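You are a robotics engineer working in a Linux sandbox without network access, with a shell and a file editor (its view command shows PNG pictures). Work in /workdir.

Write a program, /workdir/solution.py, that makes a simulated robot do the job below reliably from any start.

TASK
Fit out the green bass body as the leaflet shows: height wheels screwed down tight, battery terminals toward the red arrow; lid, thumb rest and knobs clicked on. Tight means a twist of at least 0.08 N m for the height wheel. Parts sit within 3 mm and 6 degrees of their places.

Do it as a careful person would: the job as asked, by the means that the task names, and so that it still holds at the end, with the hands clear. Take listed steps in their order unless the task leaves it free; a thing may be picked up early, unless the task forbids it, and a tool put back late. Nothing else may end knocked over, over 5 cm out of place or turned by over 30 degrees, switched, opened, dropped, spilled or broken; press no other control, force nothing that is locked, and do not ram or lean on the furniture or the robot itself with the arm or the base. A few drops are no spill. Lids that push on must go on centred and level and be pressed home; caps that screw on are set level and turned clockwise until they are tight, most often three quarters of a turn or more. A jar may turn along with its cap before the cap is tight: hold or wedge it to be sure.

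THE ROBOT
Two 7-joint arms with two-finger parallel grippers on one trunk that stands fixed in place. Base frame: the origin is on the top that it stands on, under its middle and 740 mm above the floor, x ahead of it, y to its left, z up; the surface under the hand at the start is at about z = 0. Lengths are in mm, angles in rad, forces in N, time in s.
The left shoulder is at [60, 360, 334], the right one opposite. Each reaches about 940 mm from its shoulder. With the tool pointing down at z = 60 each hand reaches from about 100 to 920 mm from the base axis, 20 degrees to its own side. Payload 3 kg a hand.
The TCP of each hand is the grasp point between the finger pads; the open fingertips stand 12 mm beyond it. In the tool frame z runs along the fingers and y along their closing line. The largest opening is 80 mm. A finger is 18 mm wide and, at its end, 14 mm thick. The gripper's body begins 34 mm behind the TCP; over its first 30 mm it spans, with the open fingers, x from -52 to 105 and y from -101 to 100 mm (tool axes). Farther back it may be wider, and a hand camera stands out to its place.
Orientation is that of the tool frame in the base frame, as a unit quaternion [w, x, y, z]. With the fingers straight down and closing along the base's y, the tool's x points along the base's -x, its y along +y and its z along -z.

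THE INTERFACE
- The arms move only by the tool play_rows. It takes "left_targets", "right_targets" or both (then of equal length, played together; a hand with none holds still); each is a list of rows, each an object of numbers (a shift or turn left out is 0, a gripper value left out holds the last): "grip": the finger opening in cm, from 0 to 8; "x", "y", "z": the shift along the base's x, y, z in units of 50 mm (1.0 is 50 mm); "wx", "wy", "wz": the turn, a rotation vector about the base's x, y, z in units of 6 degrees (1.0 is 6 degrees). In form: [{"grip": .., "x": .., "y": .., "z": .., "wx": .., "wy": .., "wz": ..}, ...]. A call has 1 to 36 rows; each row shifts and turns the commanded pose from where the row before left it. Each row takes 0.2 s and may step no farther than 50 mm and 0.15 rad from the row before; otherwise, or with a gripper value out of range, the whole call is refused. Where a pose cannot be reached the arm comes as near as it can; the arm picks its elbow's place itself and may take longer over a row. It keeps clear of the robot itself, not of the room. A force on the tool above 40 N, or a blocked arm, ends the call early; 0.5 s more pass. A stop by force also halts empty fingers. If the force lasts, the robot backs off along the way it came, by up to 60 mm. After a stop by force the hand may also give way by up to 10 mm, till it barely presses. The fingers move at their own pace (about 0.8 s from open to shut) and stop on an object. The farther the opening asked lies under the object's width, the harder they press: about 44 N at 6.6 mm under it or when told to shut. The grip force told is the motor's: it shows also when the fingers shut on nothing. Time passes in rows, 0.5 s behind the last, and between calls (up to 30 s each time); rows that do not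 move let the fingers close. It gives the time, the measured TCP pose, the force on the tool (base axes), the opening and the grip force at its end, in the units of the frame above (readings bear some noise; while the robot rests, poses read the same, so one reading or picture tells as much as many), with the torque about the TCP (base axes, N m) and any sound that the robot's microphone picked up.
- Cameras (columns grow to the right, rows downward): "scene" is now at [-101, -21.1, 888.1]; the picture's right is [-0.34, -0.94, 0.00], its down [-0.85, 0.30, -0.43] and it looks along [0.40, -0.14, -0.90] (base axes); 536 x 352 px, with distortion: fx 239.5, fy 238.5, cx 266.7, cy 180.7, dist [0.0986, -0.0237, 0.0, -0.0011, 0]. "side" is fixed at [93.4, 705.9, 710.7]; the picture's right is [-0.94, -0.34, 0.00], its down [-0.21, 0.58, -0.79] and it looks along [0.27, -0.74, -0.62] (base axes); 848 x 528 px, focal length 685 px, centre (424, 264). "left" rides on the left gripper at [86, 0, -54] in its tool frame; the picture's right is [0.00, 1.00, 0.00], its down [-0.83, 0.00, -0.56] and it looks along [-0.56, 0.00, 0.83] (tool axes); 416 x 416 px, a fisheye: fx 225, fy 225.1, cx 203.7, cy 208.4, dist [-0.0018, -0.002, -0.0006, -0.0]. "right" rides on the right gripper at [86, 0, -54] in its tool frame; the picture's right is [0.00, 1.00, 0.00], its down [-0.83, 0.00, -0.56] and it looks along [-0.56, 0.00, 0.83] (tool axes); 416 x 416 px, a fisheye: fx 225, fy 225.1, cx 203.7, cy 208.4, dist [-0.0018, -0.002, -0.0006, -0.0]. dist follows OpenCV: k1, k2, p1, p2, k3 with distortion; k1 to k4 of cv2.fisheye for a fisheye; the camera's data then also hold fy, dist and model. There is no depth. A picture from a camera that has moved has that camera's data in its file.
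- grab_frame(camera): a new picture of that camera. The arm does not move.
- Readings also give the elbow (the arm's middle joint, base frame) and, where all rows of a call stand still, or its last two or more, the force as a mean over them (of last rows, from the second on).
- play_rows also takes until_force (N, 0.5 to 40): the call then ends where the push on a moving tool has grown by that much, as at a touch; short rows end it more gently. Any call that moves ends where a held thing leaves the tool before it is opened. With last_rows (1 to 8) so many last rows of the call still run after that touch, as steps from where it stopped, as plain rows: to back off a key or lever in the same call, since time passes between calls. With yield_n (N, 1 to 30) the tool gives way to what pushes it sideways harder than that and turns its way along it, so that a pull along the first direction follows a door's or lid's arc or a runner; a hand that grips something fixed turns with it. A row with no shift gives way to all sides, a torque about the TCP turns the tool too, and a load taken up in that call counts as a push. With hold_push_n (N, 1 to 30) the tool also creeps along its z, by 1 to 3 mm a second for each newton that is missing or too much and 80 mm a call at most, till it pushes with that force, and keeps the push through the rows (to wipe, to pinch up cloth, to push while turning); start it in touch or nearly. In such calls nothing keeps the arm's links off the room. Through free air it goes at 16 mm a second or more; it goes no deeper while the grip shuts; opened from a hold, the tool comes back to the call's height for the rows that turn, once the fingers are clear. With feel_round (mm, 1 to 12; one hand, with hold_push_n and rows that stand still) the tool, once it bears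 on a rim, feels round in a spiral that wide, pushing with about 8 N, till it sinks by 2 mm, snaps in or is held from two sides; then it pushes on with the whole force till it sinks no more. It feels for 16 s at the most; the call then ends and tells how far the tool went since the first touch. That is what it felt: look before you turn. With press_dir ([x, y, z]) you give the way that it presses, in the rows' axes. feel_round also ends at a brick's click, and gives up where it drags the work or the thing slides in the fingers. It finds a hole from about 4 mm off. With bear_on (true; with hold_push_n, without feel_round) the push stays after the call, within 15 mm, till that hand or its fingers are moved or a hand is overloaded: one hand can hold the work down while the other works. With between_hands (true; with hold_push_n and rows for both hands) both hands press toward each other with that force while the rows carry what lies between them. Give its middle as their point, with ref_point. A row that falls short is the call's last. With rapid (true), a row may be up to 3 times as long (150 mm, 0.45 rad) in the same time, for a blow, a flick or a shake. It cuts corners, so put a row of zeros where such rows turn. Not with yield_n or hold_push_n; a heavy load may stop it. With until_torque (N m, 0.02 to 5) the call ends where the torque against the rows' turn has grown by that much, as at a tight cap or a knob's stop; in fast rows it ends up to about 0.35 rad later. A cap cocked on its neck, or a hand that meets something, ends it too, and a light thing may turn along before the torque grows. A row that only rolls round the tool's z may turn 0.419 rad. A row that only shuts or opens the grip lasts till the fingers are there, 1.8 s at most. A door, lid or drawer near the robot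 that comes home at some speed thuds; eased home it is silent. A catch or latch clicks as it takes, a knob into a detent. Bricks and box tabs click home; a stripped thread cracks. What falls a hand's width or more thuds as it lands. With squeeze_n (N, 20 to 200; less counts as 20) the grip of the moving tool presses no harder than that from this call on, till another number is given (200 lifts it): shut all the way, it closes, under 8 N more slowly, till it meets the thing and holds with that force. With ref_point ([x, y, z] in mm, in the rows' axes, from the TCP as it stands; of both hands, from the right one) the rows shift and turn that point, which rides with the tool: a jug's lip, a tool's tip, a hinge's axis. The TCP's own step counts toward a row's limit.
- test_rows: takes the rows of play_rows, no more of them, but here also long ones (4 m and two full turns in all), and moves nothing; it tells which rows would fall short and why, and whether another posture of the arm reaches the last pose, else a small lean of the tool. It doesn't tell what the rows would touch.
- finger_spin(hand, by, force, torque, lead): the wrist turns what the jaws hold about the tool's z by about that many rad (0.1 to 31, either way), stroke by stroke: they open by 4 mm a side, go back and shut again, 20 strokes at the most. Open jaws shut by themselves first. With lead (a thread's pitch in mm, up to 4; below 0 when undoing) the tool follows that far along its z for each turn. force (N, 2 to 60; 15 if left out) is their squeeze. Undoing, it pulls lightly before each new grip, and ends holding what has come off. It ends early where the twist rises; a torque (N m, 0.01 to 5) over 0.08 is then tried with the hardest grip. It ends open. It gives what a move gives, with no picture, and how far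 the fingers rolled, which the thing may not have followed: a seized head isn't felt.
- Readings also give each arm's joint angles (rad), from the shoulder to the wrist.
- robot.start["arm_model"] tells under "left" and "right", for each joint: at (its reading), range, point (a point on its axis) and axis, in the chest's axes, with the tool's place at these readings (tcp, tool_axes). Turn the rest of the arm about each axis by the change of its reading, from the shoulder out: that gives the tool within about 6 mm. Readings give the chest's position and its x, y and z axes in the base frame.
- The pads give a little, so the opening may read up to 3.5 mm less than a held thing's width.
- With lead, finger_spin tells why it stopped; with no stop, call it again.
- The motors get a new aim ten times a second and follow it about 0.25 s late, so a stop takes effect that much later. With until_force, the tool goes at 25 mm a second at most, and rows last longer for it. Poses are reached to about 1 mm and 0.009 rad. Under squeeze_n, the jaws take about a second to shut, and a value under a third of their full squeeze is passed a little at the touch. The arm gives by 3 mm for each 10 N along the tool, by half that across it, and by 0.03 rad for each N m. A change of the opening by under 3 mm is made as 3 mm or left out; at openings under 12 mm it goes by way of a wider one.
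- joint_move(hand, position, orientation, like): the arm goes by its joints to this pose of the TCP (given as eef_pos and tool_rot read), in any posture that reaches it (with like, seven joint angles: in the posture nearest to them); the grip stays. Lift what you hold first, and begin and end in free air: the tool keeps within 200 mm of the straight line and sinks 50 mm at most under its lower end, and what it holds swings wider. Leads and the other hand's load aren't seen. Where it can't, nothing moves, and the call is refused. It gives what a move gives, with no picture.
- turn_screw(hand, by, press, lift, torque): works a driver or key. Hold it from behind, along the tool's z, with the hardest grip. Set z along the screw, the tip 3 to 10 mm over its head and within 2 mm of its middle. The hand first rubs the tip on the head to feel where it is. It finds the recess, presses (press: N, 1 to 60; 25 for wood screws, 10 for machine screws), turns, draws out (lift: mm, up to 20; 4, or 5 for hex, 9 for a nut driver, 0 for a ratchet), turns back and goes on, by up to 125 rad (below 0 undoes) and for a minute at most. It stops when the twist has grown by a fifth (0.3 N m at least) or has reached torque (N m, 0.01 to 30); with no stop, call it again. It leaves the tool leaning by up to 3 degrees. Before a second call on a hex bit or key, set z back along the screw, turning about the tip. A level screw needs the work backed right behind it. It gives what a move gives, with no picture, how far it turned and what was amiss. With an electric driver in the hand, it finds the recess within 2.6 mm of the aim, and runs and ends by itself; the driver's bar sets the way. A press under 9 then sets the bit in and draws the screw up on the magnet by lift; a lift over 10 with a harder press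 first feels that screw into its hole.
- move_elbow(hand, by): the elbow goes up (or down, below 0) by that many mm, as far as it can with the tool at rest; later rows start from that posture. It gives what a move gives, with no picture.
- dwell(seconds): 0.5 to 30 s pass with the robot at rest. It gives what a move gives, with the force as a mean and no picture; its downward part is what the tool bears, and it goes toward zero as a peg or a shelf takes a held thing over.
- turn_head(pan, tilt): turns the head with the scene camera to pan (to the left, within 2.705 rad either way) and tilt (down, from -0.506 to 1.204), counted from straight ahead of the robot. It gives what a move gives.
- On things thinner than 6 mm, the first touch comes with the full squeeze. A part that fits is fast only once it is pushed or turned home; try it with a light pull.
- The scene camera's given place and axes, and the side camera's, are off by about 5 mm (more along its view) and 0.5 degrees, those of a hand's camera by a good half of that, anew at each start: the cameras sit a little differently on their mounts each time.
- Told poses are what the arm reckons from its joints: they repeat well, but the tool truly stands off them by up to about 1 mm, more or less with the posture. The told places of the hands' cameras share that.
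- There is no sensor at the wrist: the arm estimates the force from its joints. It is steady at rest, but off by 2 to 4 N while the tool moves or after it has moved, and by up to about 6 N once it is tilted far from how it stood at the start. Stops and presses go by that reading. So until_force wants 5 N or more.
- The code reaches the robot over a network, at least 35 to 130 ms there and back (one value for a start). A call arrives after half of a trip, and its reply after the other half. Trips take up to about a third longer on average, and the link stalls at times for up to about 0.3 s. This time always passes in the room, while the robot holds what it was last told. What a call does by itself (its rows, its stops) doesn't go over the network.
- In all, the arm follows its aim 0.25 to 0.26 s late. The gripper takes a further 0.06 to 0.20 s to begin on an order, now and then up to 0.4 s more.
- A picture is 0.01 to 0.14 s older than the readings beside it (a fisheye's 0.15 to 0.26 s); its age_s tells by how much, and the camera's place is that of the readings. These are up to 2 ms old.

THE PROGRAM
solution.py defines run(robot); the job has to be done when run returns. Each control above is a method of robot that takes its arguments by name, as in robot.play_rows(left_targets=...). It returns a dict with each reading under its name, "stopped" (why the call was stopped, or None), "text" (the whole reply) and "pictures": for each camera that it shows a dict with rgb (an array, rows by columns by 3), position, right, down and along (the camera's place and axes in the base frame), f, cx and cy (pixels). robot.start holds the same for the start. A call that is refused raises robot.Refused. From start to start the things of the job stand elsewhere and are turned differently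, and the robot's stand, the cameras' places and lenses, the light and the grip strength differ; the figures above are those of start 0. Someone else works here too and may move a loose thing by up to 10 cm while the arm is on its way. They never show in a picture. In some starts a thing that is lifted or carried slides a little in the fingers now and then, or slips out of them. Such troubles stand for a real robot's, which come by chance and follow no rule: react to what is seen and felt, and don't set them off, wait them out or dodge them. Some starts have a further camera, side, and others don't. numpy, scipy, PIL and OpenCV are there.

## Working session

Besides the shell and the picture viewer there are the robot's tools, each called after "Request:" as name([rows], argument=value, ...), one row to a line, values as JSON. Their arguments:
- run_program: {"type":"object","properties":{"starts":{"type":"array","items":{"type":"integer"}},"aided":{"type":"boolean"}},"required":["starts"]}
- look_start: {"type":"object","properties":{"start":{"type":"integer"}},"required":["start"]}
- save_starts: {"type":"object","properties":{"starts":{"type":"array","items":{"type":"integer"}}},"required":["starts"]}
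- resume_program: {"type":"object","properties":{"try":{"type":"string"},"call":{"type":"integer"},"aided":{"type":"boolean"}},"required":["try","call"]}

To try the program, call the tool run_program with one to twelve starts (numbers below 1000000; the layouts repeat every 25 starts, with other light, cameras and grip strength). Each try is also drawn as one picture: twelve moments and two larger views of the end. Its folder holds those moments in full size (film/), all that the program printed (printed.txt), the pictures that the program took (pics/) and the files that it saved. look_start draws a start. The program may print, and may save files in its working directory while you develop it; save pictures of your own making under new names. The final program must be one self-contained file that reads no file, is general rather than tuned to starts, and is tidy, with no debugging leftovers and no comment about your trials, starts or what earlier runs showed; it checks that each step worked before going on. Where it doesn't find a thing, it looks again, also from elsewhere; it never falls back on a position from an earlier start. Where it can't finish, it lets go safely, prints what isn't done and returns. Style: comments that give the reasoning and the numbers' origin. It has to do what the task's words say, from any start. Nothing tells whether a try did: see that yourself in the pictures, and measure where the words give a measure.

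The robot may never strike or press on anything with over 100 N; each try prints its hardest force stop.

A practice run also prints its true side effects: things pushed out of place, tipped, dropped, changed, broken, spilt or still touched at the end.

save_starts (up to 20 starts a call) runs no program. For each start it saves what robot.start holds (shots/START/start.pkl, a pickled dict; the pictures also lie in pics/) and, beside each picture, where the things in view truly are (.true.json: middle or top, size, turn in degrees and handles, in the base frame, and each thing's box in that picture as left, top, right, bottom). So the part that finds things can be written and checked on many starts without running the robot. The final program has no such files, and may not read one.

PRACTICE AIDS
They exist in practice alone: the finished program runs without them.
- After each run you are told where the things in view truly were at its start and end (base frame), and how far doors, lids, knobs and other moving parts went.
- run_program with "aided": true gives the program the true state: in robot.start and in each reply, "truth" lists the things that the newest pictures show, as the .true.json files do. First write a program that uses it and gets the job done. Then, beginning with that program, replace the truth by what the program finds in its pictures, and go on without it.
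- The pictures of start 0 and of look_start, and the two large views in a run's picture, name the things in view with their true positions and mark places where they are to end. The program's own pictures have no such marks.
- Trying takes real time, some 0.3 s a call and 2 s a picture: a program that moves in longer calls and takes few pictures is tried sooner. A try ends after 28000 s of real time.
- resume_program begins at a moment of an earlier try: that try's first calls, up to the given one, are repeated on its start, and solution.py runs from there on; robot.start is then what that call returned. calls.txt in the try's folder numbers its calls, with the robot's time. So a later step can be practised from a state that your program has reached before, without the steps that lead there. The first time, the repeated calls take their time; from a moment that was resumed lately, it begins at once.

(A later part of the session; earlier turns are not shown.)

```bash
cd /workdir; ls; ls dev dev/src runs shots; cat dev/build.sh; cat dev/src/00_head.py; cat dev/src/10_base.py
```

```text
dev
pics
runs
shots
solution.py
start0
dev:
__pycache__
bodyfit.npy
bodyfit.py
build.sh
edge.py
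geo.py
kin.py
mot.py
rough.py
sol.py
src

dev/src:
00_head.py
10_base.py
20_room.py
40_move.py

runs:
002_start1
003_start1
004_start1
005_start1
005_start2
006_start2

shots:
0
1
10
11
2
3
4
5
6
7
8
9
#!/bin/bash
cd /workdir/dev; cat src/*.py > sol.py
from scipy.sparse.csgraph import dijkstra
CAVITIES = ((0, 51, 90.2, 39.2), (0, -51, 90.2, 39.2), (104.2, 104, 28.2, 56.5))
import time

import cv2
import numpy as np
from scipy.spatial.transform import Rotation

HANDS = ("left", "right")
OTHER = {"left": "right", "right": "left"}
UP = np.array([0.0, 0.0, 1.0])


class Trouble(Exception):
    """A step did not work out; the text says which and how."""


# ---------------------------------------------------------------- frames

def dot(a, b):
    return (a * b).sum(-1)


def length(a):
    return np.sqrt(dot(a, a))


def unit(a):
    return a / np.maximum(length(a), 1e-9)[..., None]


def wrap(degrees, period=360.0):
    return (degrees + period / 2) % period - period / 2


def frame(place=(0, 0, 0), axes=None):
    F = np.eye(4)
    F[:3, 3] = place
    if axes is not None:
        F[:3, :3] = axes
    return F


def inverse(F):
    return frame(-F[:3, :3].T @ F[:3, 3], F[:3, :3].T)


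def carry(F, points):
    """Points of the frame F, in the frame that F is given in."""
    return np.asarray(points, float) @ F[:3, :3].T + F[:3, 3]


def turn(axis, degrees):
    return Rotation.from_euler(axis, degrees, degrees=True).as_matrix()


def lying(x, y, z, yaw=0.0):
    """The frame of a thing that lies level."""
    return frame((x, y, z), turn("z", yaw))


def yaw_of(F):
    """The heading of a level thing, or of a tool that points down."""
    return np.degrees(np.arctan2(-F[0, 1], F[1, 1]))


def tool_at(place, yaw, lean=0.0, roll=0.0):
    """A tool pose. The fingers point down and the camera looks toward yaw. lean swings the
    fingertips that way, about the closing line, which raises the camera; roll tips that line."""
    return frame(place, turn("z", yaw) @ turn("y", -lean) @ turn("x", roll) @ np.diag([-1.0, 1, -1]))


def shifted(F, by):
    return frame(F[:3, 3] + by, F[:3, :3])


def nudged(F, step):
    """F after a shift (mm) and a turn (rad) in its own axes."""
    return F @ frame(step[:3], Rotation.from_rotvec(step[3:]).as_matrix())


# ---------------------------------------------------------------- cameras

# A hand's camera in its tool frame (columns: right, down, along), as the robot's data give it.
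MOUNT = frame((86.2, 0, -54.1), np.array([[0, -0.8266, -0.5628], [1, 0, 0], [0, -0.5628, 0.8266]]))


class Shot:
    """A picture with its lens and with the pose that the robot tells for the camera."""

    def __init__(self, picture, hand=None, opening=80.0):
        self.hand, self.opening = hand, opening
        self.rgb = np.asarray(picture["rgb"], np.float32)
        self.focal = np.array([picture["f"], picture.get("fy", picture["f"])])
        self.centre = np.array([picture["cx"], picture["cy"]])
        self.dist = np.r_[picture.get("dist", []), np.zeros(5)]
        self.fisheye = picture.get("model") == "fisheye"
        u, _, vt = np.linalg.svd(np.array([picture[k] for k in ("right", "down", "along")], float).T)
        self.pose = frame(picture["position"], u @ vt)
        self.tool = self.pose @ inverse(MOUNT)

    def pixels(self, seen):
        """Where points given in the camera's axes show in the picture."""
        x, y, z = np.moveaxis(seen, -1, 0)
        k = self.dist
        if self.fisheye:
            r = np.hypot(x, y) + 1e-9
            t = np.arctan2(r, z)
            s = t * t
            gain = t * (1 + s * (k[0] + s * (k[1] + s * (k[2] + s * k[3])))) / r
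            a, b = x * gain, y * gain
        else:
            a, b = x / np.maximum(z, 1), y / np.maximum(z, 1)
            s = np.minimum(a * a + b * b, 3)
            gain = 1 + s * (k[0] + s * (k[1] + s * k[4]))
            a, b = (a * gain + 2 * k[2] * a * b + k[3] * (s + 2 * a * a),
                    b * gain + 2 * k[3] * a * b + k[2] * (s + 2 * b * b))
        return np.stack([a, b], -1) * self.focal + self.centre

    def project(self, points):
        return self.pixels(carry(inverse(self.pose), points))

    def colours(self, points):
        return sample(self.rgb, self.project(points))


def sample(image, uv, method=cv2.INTER_LINEAR):
    grid = uv.astype(np.float32).reshape(-1, uv.shape[-2], 2)
    values = cv2.remap(image, grid, None, method)
    return values.reshape(uv.shape[:-1] + image.shape[2:])


def plane(xs, ys, z):
    """A level grid of points: rows go by x, columns by y."""
    X, Y = np.meshgrid(xs, ys, indexing="ij")
    return np.stack([X, Y, np.full(X.shape, float(z))], -1)


def in_view(seen, opening=80.0):
    """Whether points in a hand camera's axes lie in its picture, clear of the fingers."""
    r = np.hypot(seen[..., 0], seen[..., 1]) + 1e-9
    angle = np.arctan2(r, seen[..., 2])
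    across, along = seen[..., 0] / r * angle, seen[..., 1] / r * angle
    # The frame ends 0.9 rad off the axis and the lens at 1.05; the fingertips stand 0.24 rad
    # below the axis and the gripper's body 0.55, each here with a margin for the mount's play.
    between = np.abs(across) < (opening / 2 - 8) / 115
    return ((angle < 1.0) & (np.abs(across) < 0.87) & (along > -0.89)
            & (along < np.where(between, 0.5, 0.2)))


# ---------------------------------------------------------------- the arms' kinematics

# Link lengths and joint ranges as robot.start["arm_model"] gives them. The left arm counts its
# four rolling joints the other way round.
SHOULDER = {"left": np.array([60.0, 360, 334]), "right": np.array([60.0, -360, 334])}
MIRROR = {"left": np.array([-1.0, 1, -1, 1, -1, 1, -1]), "right": np.ones(7)}
JOINT_MIN = np.array([-2.862, -1.728, -2.862, 0.105, -2.862, -0.576, -3.648])
JOINT_MAX = np.array([2.862, 1.728, 2.862, 3.037, 2.862, 3.124, 2.077])
UPPER_ARM, FOREARM, ELBOW_SET, WRIST_SET, WRIST_TO_TCP = 316.0, 384.0, 82.5, 88.0, 207.0


def spin(v, axis, angle):
    c, s = np.cos(angle)[..., None], np.sin(angle)[..., None]
    return v * c + np.cross(axis, v) * s + axis * dot(axis, v)[..., None] * (1 - c)


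def angle_about(a, b, axis):
    return np.arctan2(dot(np.cross(a, b), axis), dot(a, b))


def arm_shape(hand, joints):
    """For rows of joint angles: the tool frames, and the centres of the spheres of ARM_RADII."""
    q = (np.atleast_2d(joints) * MIRROR[hand]).T
    axis2 = np.stack([-np.sin(q[0]), np.cos(q[0]), 0 * q[0]], -1)
    upper = spin(UP + 0 * axis2, axis2, q[1])
    axis4 = spin(axis2, upper, q[2])
    fore = spin(upper, axis4, q[3])
    axis6 = spin(axis4, fore, q[4])
    z = spin(fore, axis6, q[5])
    out = np.cross(z, axis6)
    x = spin(-out, z, q[6])
    shoulder = SHOULDER[hand]
    elbow = shoulder + UPPER_ARM * upper + ELBOW_SET * np.cross(axis4, upper)
    wrist = elbow - ELBOW_SET * np.cross(axis4, fore) + FOREARM * fore
    flange = wrist + WRIST_SET * out
    tools = np.tile(np.eye(4), (len(z), 1, 1))
    tools[:, :3] = np.stack([x, np.cross(z, x), z, flange + WRIST_TO_TCP * z], -1)
    spheres = [shoulder + 70 * axis2, shoulder - 70 * axis2,
               shoulder + 100 * upper, shoulder + 180 * upper, shoulder + 260 * upper,
               elbow + 55 * axis4, elbow - 55 * axis4, wrist - 320 * fore, wrist - 250 * fore,
               wrist - 180 * fore + 30 * axis6, wrist - 120 * fore + 70 * axis6,
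               wrist - 60 * fore + 78 * axis6, wrist + 78 * axis6, wrist + 25 * axis6,
               wrist, flange - 45 * z, flange]
    return tools, np.stack(spheres, 1)


# Spheres that cover the links from the shoulder to the wrist, sized from pictures of the arms.
ARM_RADII = np.array([60, 60, 58, 58, 58, 58, 58, 56, 56, 50, 40, 42, 52, 52, 48, 47, 47.0])
LOWER_ARM = slice(9, None)


def postures(hand, tool, count=120):
    """All joint angles that give this tool pose, for `count` readings of the last joint."""
    x, z = tool[:3, 0], tool[:3, 2]
    q7 = np.linspace(-np.pi, np.pi, count, endpoint=False)
    out = spin(np.tile(-x, (count, 1)), z, -q7)
    axis6 = np.cross(out, z)
    reach = tool[:3, 3] - WRIST_TO_TCP * z - WRIST_SET * out - SHOULDER[hand]
    span, reach = length(reach), unit(reach)
    a, b = np.hypot(UPPER_ARM, ELBOW_SET), np.hypot(FOREARM, ELBOW_SET)
    kink_a, kink_b = np.arctan(ELBOW_SET / UPPER_ARM), np.arctan(ELBOW_SET / FOREARM)
    found = []
    with np.errstate(invalid="ignore", divide="ignore"):
        # The triangle of shoulder, elbow and wrist gives the elbow's bend and the angle between
        # the forearm and the line of reach. The forearm also stands square to the sixth axis.
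        q4 = np.pi - np.arccos((a * a + b * b - span ** 2) / (2 * a * b)) + kink_a + kink_b
        cone = np.arccos((b * b + span ** 2 - a * a) / (2 * b * span)) + kink_b
        side = np.cross(axis6, reach)
        swing = np.arccos(np.cos(cone) / length(side))
        side = unit(side)
        for way in (1, -1):
            fore = spin(np.cross(side, axis6), axis6, way * swing)
            axis4 = unit(np.cross(reach, fore))
            upper = spin(fore, axis4, -q4)
            for over in (1, -1):
                q1 = np.arctan2(over * upper[:, 1], over * upper[:, 0])
                axis2 = np.stack([-np.sin(q1), np.cos(q1), 0 * q1], -1)
                found.append(np.stack([q1, over * np.arccos(np.clip(upper[:, 2], -1, 1)),
                                       angle_about(axis2, axis4, upper), q4, angle_about(axis4, axis6, fore),
                                       angle_about(fore, z, axis6), q7], -1))
        q = np.concatenate(found) * MIRROR[hand]
        q[:, 6] -= 2 * np.pi * (q[:, 6] > JOINT_MAX[6])
        return q[((q > JOINT_MIN + 0.04) & (q < JOINT_MAX - 0.04)).all(1)]
```

```bash
cd /workdir; cat dev/src/20_room.py; cat dev/src/40_move.py
```

```text
# ---------------------------------------------------------------- the room

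# The body's frame has its origin on the table under the middle between the two pickup cavities,
# x toward the leaflet and y toward the tail. The bench's surroundings are measured in it too.
BODY_TOP = 45.0
BACK_WALL, RIGHT_WALL, LEFT_EDGE, FRONT_EDGE = 375.0, -628.0, 625.0, -440.0
MAT = (163.0, 241.0)
LEAFLET_FOOT, LEAFLET_TOP, LEAFLET_HALF = np.array([181.0, 0, 0]), np.array([328.0, 0, 267]), 212.0
TIP = 12.0  # the fingertips stand this far beyond the TCP


def box_gap(points, low, high):
    """The distance of points from a box; below 0 inside."""
    over = np.maximum(np.asarray(low, float) - points, points - np.asarray(high, float))
    return length(np.maximum(over, 0)) + np.minimum(over.max(-1), 0)


def rod_gap(points, start, end, radius):
    start, span = np.asarray(start, float), np.subtract(end, start)
    along = np.clip(dot(points - start, span) / dot(span, span), 0, 1)
    return length(points - start - along[..., None] * span) - radius


def hand_spheres(opening):
    """Spheres (x, y, z, radius in the tool frame) over the gripper, its camera and its fingers."""
    shell = [(x, y, z, 11) for x in (-10, 10) for y in np.linspace(-91, 91, 11) for z in (-45, -90)]
    shell += [(x, y, -67, 11) for x in (-10, 10) for y in (-91, 91)]
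    shell += [(-49, y, z, 5) for y in (-14, 0, 14) for z in (-49, -64, -78)]
    shell += [(93, 0, -66, 21), (62, 0, -80, 9), (0, 0, -135, 46), (0, 0, -170, 46)]
    shell += [(0, side * y, -130, 24) for side in (1, -1) for y in (50, 78)]
    # A finger is 18 mm wide and 14 mm thick at its end, and thickens from 16 mm up.
    for side in (1, -1):
        for x in (-6, 0, 6):
            shell += [(x, side * (opening / 2 + y), z, 3) for y, z in
                      ((3, 9), (11, 9), (3, -3), (11, -3), (17, -13), (23, -24))]
    return np.array(shell, float)


class Room:
    """What the arms have to keep clear of."""

    def __init__(self):
        self.body = None
        self.leaflet = 0.0
        self.leaflet_doubt = 60.0
        self.things = []

    def furniture_gap(self, points):
        """The distance from the walls, the leaflet, the bass body and the next bench's clutter."""
        p = carry(inverse(self.body), points)
        x, y, z = np.moveaxis(p, -1, 0)
        slope = unit(LEAFLET_TOP - LEAFLET_FOOT)
        over = np.stack([z * slope[0] - (x - LEAFLET_FOOT[0]) * slope[2], z - LEAFLET_TOP[2],
                         np.abs(y - self.leaflet) - LEAFLET_HALF - self.leaflet_doubt], -1)
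        # The leaflet's face and top do not meet squarely, so only the larger of those two counts.
        face = over[..., :2].max(-1)
        leaflet = np.hypot(np.maximum(face, 0), np.maximum(over[..., 2], 0)) + np.minimum(over.max(-1), 0)
        return np.minimum.reduce([BACK_WALL - x, y - RIGHT_WALL, leaflet,
                                  box_gap(p, (-150, -228, -50), (150, 209, BODY_TOP)),
                                  box_gap(p, (-900, 740, -50), (900, 2000, 160))])

    def fittings_gap(self, points):
        """The distance from the space that the body's posts and fitted parts may take up."""
        return box_gap(carry(inverse(self.body), points), (-133, -73, 0), (124, 190, BODY_TOP + 28))

    @staticmethod
    def stand_gap(points):
        """The distance from the robot's fixed parts: the camera post and the two arm bases."""
        p = np.array(points, float)
        p[..., 1] = np.abs(p[..., 1])
        return np.minimum.reduce([rod_gap(p, (0, 0, -50), (0, 0, 35), 53),
                                  box_gap(p, (-130, -26, 55), (74, 26, 112)),
                                  rod_gap(p, (-8, 0, 110), (-100, 0, 888), 28),
                                  rod_gap(p, (60, 360, -50), (60, 360, 90), 71),
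                                  rod_gap(p, (60, 360, 90), (60, 360, 334), 58),
                                  box_gap(p, (-95, 265, -50), (50, 455, 30)),
                                  box_gap(p, (-90, 285, -50), (50, 435, 100))])

    def things_gap(self, points, but=None):
        gaps = [np.full(points.shape[:-1], 500.0)]
        for thing in self.things:
            if thing is not but:
                gaps.append(thing.gap(points))
        return np.minimum.reduce(gaps)

    def open_table(self, points):
        """Whether points lie over bare table: off the mat, the leaflet's foot and the edges."""
        p = carry(inverse(self.body), points)
        x, y = p[..., 0], p[..., 1]
        return ((x < BACK_WALL - 6) & (x > FRONT_EDGE) & (y > RIGHT_WALL + 10) & (y < LEFT_EDGE - 8)
                & ((np.abs(x) > MAT[0] + 3) | (np.abs(y) > MAT[1] + 3))
                & ((x < MAT[0]) | (np.abs(y - self.leaflet) > LEAFLET_HALF + 3)))


def spheres_gap(points, centres, radii):
    return (length(points[..., None, :] - centres) - radii).min(-1)


def find_body(shot):
    """The body's frame to some 5 mm, from its three copper-coloured cavities in the green."""
    cell = 2.0
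    xs, ys = np.arange(60, 640, cell), np.arange(-520, 520, cell)
    top = shot.colours(plane(xs, ys, BODY_TOP)) + 5
    redness = np.clip((top[..., 0] - top[..., 1]) / (top[..., 0] + top[..., 1]), -0.15, 0.25)
    patch = plane(np.arange(-90, 91) * cell, np.arange(-90, 91) * cell, 0)
    best = (-1.0, None)
    for yaw in range(-30, 31, 2):
        p = patch @ turn("z", yaw)
        inside = np.minimum.reduce([box_gap(p, (x - a / 2, y - b / 2, -99), (x + a / 2, y + b / 2, 99))
                                    for x, y, a, b in CAVITIES])
        near = (inside < 24).astype(np.float32)
        pattern = (inside < 0) - np.float32((inside < 0).sum() / near.sum()) * near
        match = cv2.matchTemplate(redness, pattern / np.float32((inside < 0).sum()), cv2.TM_CCORR)
        _, score, _, (j, i) = cv2.minMaxLoc(match)
        if score > best[0]:
            best = (score, lying(xs[i + 90], ys[j + 90], 0, yaw))
    return best


def find_leaflet(shot, body):
    """How far the leaflet stands off the body's middle, from the steps at its two white sides."""
    ys = np.arange(-420.0, 420)
    up = np.linspace(0.05, 0.95, 40)[:, None, None]
    points = LEAFLET_FOOT + up * (LEAFLET_TOP - LEAFLET_FOOT) + ys[:, None] * np.array([0, 1, 0])
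    white = np.log(shot.colours(carry(body, points))[..., 2] + 5)
    step = np.median(white[:, 10:] - white[:, :-10], 0)
    width = int(2 * LEAFLET_HALF)
    both = np.minimum(step[:-width], -step[width:]) + 0.3 * (step[:-width] - step[width:])
    return both.max(), ys[both.argmax() + 5] + LEAFLET_HALF


# ---------------------------------------------------------------- moving

TRAVEL = 34.0  # nothing on a travelling hand goes lower: the tallest loose part is 20 mm high


class Arms:
    """Moves the arms clear of the room, in postures of its own choosing."""

    def __init__(self, robot, room):
        self.robot, self.room, self.state = robot, room, robot.start
        self.mount = {hand: MOUNT for hand in HANDS}
        self.bias = {hand: np.zeros(3) for hand in HANDS}
        self.load = {hand: None for hand in HANDS}
        self.moved_at = -1.0

    def joints(self, hand):
        return np.array(self.state[hand + "_joint angles"])

    def opening(self, hand):
        return self.state[hand + "_gripper_width"]

    def force(self, hand):
        return np.array(self.state.get(hand + "_mean force", self.state[hand + "_wrist_force"]))

    def tool(self, hand):
        """The tool's pose, in the same reckoning as the hand's camera."""
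        w, x, y, z = self.state[hand + "_tool_rot"]
        return frame(self.state[hand + "_eef_pos"] + self.bias[hand], Rotation.from_quat([x, y, z, w]).as_matrix())

    def call(self, name, **arguments):
        try:
            self.state = getattr(self.robot, name)(**arguments)
        except self.robot.Refused as why:
            raise Trouble(f"{name} was refused: {why}") from why
        return self.state

    def look(self, camera):
        # A fisheye's picture is up to 0.26 s old; by then the arm should have come to rest.
        time.sleep(0.25)
        picture = self.robot.grab_frame(camera=camera)["pictures"][camera]
        if camera not in HANDS:
            return Shot(picture)
        shot = Shot(picture, camera, self.opening(camera))
        shot.pose = shot.tool @ self.mount[camera]
        self.bias[camera] = shot.tool[:3, 3] - self.state[camera + "_eef_pos"]
        return shot

    # -- clearance

    def outline(self, hand, opening=None):
        """Spheres over a hand and what it holds, in the tool frame."""
        spheres = hand_spheres(self.opening(hand) if opening is None else opening)
        load = self.load[hand]
        return spheres if load is None else np.vstack([spheres, load.spheres()])

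    def other_arm(self, hand):
        other = OTHER[hand]
        tools, centres = arm_shape(other, self.joints(other))
        shell = np.array([(0, y, -70, 48) for y in (-65, 0, 65)]
                         + [(93, 0, -66, 25), (0, 0, -140, 60), (0, 35, -10, 32), (0, -35, -10, 32)], float)
        return np.vstack([centres[0], carry(tools[0], shell[:, :3])]), np.r_[ARM_RADII, shell[:, 3]]

    def gaps(self, hand, joints, outline, others=True):
        """For rows of joint angles: the least distances from the room and from the robot itself."""
        tools, links = arm_shape(hand, joints)
        shell = np.einsum("nij,mj->nmi", tools[:, :3, :3], outline[:, :3]) + tools[:, None, :3, 3]
        points, radii = np.concatenate([links[:, 2:], shell], 1), np.r_[ARM_RADII[2:], outline[:, 3]]
        room = (self.room.furniture_gap(points) - radii).min(1)
        low, low_radii = points[:, 3:], radii[3:]
        own = (self.room.stand_gap(low) - low_radii).min(1)
        low, low_radii = points[:, LOWER_ARM.start - 2:], radii[LOWER_ARM.start - 2:]
        for k in range(3):
            own = np.minimum(own, (length(low - links[:, k, None]) - low_radii - ARM_RADII[k]).min(1))
        if others:
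            own = np.minimum(own, (spheres_gap(points, *self.other_arm(hand)) - radii).min(1))
        return room, own, shell

    def hand_gap(self, tool, outline):
        """The least distances of a hand alone from the room and from the robot's stand."""
        points, radii = carry(tool, outline[:, :3]), outline[:, 3]
        return (self.room.furniture_gap(points) - radii).min(), (self.room.stand_gap(points) - radii).min()

    def strain(self, hand, joints):
        """How poor postures are: elbow swung aside, joints near their ends, links near things."""
        room, own, _ = self.gaps(hand, joints, COARSE_HAND, others=False)
        slack = np.minimum(joints - JOINT_MIN, JOINT_MAX - joints)
        cost = (joints[:, 2] ** 2 + 0.12 * joints[:, 4] ** 2 + 60 * (np.maximum(0.16 - slack, 0) ** 2).sum(1)
                + (np.maximum(30 - room, 0) / 15) ** 2 + (np.maximum(SELF_GAP + 25 - own, 0) / 15) ** 2)
        return np.where((room > 6) & (own > SELF_GAP), cost, np.inf)

    def posture(self, hand, tools, near=None):
        """The cost and the angles of the best posture at tools[0] that leads on through the rest."""
        cost, later = None, None
        for tool in reversed(tools):
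            joints = postures(hand, tool)
            joints = joints[np.abs(joints[:, 2]) < 1.9]
            if not len(joints):
                return np.inf, None
            own = self.strain(hand, joints) / len(tools)
            if later is not None:
                apart = np.abs(joints[:, None] - later[None]).max(-1)
                own = own + np.where(apart < 0.9, cost + apart ** 2, np.inf).min(1)
            cost, later = own, joints
        if near is not None:
            cost = cost + 0.35 * np.abs(later - near).max(1)
        return cost.min(), later[cost.argmin()]

    def way_is_clear(self, hand, start, end):
        """Whether the straight way between two postures keeps its distance from everything."""
        count = int(np.abs(end - start).max() / 0.04) + 3
        way = np.linspace(start, end, count)
        outline = self.outline(hand)
        room, own, shell = self.gaps(hand, way, outline)
        low = np.minimum(shell[..., 2] - TRAVEL + 8, self.room.fittings_gap(shell))
        low = (low - outline[:, 3]).min(1)
        # Next to an end that is itself close to something, no more is asked than that end has.
        moved = np.abs(way - start).max(1), np.abs(way - end).max(1)
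        for gap, wanted in ((room, 20), (own, SELF_GAP + 6), (low, 8)):
            need = np.minimum(wanted, np.minimum(gap[0] - 2 + 15 * moved[0], gap[-1] - 2 + 15 * moved[1]))
            if (gap < need).any():
                return False
        return True

    def waypoints(self, hand, start, end):
        """Postures to pass through: above both ends, and on an arc round the arm's base."""
        found = []
        for joints in (start, end):
            tool = arm_shape(hand, joints)[0][0]
            out = tool[:3, 3] - SHOULDER[hand]
            out[2] = 0
            home = unit(out) * (420 - length(out))
            for by in (60 * UP, 150 * UP, 60 * UP + 0.3 * home, 90 * UP + 0.7 * home, -70 * tool[:3, 2]):
                choice = postures(hand, shifted(tool, by))
                if len(choice):
                    found.append(choice[np.abs(choice - joints).max(1).argmin()])
        bearings = []
        for joints in (start, end):
            out = arm_shape(hand, joints)[0][0, :3, 3] - SHOULDER[hand]
            bearings.append(np.arctan2(out[1], out[0]))
        for bearing in (bearings[0], np.mean(bearings), bearings[1]):
            for radius, height in ((340, 130), (460, 130), (400, 220), (360, 360)):
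                place = SHOULDER[hand] * [1, 1, 0] + [radius * np.cos(bearing), radius * np.sin(bearing), height]
                choice = postures(hand, tool_at(place, np.degrees(bearing)))
                upright = choice[(np.abs(choice[:, 2]) + np.abs(choice[:, 4])).argmin()]
                for last in (start[6], (start[6] + end[6]) / 2, end[6]):
                    found.append(np.r_[upright[:6], last])
        found = np.array(found)
        room, own, _ = self.gaps(hand, found, self.outline(hand))
        return found[(room > 10) & (own > SELF_GAP + 5)]

    def route(self, hand, end):
        """The quickest clear chain of postures to `end`. Ways are checked only once they are wanted."""
        start = self.joints(hand)
        if self.way_is_clear(hand, start, end):
            return [end]
        nodes = np.vstack([start, end, self.waypoints(hand, start, end)])
        apart = np.abs(nodes[:, None] - nodes[None])
        # A joint_move takes 0.8 s and 1.3 s more for each rad of the joint that goes farthest.
        seconds = 0.8 + 1.3 * apart.max(-1) + 0.3 * apart[..., :6].sum(-1)
        seconds[0, 1] = 0
        checked = set()
        for _ in range(400):
            _, before = dijkstra(seconds, indices=0, return_predecessors=True)
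            if before[1] < 0:
                break
            chain = [1]
            while chain[0]:
                chain.insert(0, before[chain[0]])
            for a, b in zip(chain, chain[1:]):
                if (a, b) not in checked and not self.way_is_clear(hand, nodes[a], nodes[b]):
                    seconds[a, b] = seconds[b, a] = 0
                    break
                checked.add((a, b))
            else:
                return list(nodes[chain[1:]])
        raise Trouble(f"no clear way for the {hand} arm")

    # -- moves

    def travel(self, hand, tool, joints):
        """Goes to a tool pose through free air, and arrives in the given posture."""
        chain = self.route(hand, joints)
        for k, like in enumerate(chain):
            goal = tool if k == len(chain) - 1 else arm_shape(hand, like)[0][0]
            x, y, z, w = Rotation.from_matrix(goal[:3, :3]).as_quat().tolist()
            reply = self.call("joint_move", hand=hand, position=(goal[:3, 3] - self.bias[hand]).tolist(),
                              orientation=[w, x, y, z], like=like.tolist())
            if reply["stopped"]:
                raise Trouble(f"the {hand} arm was stopped on its way: {reply['stopped']}")

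    def park(self, hand):
        """Holds an arm up over its own side, out of the other's way and of the head's view."""
        bearing = 35 if hand == "left" else 0
        place = SHOULDER[hand] * [1, 1, 0] + turn("z", bearing) @ [330, 0, 340]
        if length(self.tool(hand)[:3, 3] - place) > 10:
            now = self.joints(hand)
            choice = postures(hand, tool_at(place, bearing))
            joints = choice[(np.abs(choice[:, 2]) + np.abs(choice[:, 4])).argmin()]
            joints[6] = now[6]
            self.travel(hand, arm_shape(hand, joints)[0][0], joints)

    @staticmethod
    def rows(start, goal, step=30.0, grip=None):
        """Rows for a straight move, none longer than `step` mm or 0.12 rad."""
        shift = goal[:3, 3] - start[:3, 3]
        twist = Rotation.from_matrix(goal[:3, :3] @ start[:3, :3].T).as_rotvec()
        count = int(max(1, np.ceil(length(shift) / step), np.ceil(length(twist) / 0.12)))
        values = np.r_[shift / 50, twist / np.radians(6)] / count
        row = dict(zip(("x", "y", "z", "wx", "wy", "wz"), values.tolist()))
        if grip is not None:
            row["grip"] = float(np.clip(grip, 0, 80)) / 10
        return [dict(row) for _ in range(count)]

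    def play(self, hand, rows, **options):
        for first in range(0, len(rows), 36):
            reply = self.call("play_rows", **{hand + "_targets": rows[first:first + 36]}, **options)
            if reply["stopped"]:
                break
        return reply

    def slide(self, hand, goal, step=30.0, grip=None, **options):
        return self.play(hand, self.rows(self.tool(hand), goal, step, grip), **options)

    def can_follow(self, hand, tools):
        """Whether the robot itself expects to get through these poses, one after the other."""
        stations = [self.tool(hand)] + list(tools)
        rows = [row for a, b in zip(stations, stations[1:]) for row in self.rows(a, b, 20)]
        return "fall short" not in self.robot.test_rows(**{hand + "_targets": rows[:36]})["text"]

    def sight(self, hand, eye, points):
        """Whether no furniture and no fixed part of the robot stands between the eye and the points."""
        along = np.linspace(0.03, 0.9, 22)[:, None]
        rays = points[..., None, :] + along * (eye - points)[..., None, :]
        return np.minimum(self.room.furniture_gap(rays), self.room.stand_gap(rays)).min(-1) > 3


SELF_GAP = 12.0
COARSE_HAND = np.array([(0, y, z, 24) for y in (-78, 0, 78) for z in (-58, -130)] + [(93, 0, -66, 21)], float)
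```

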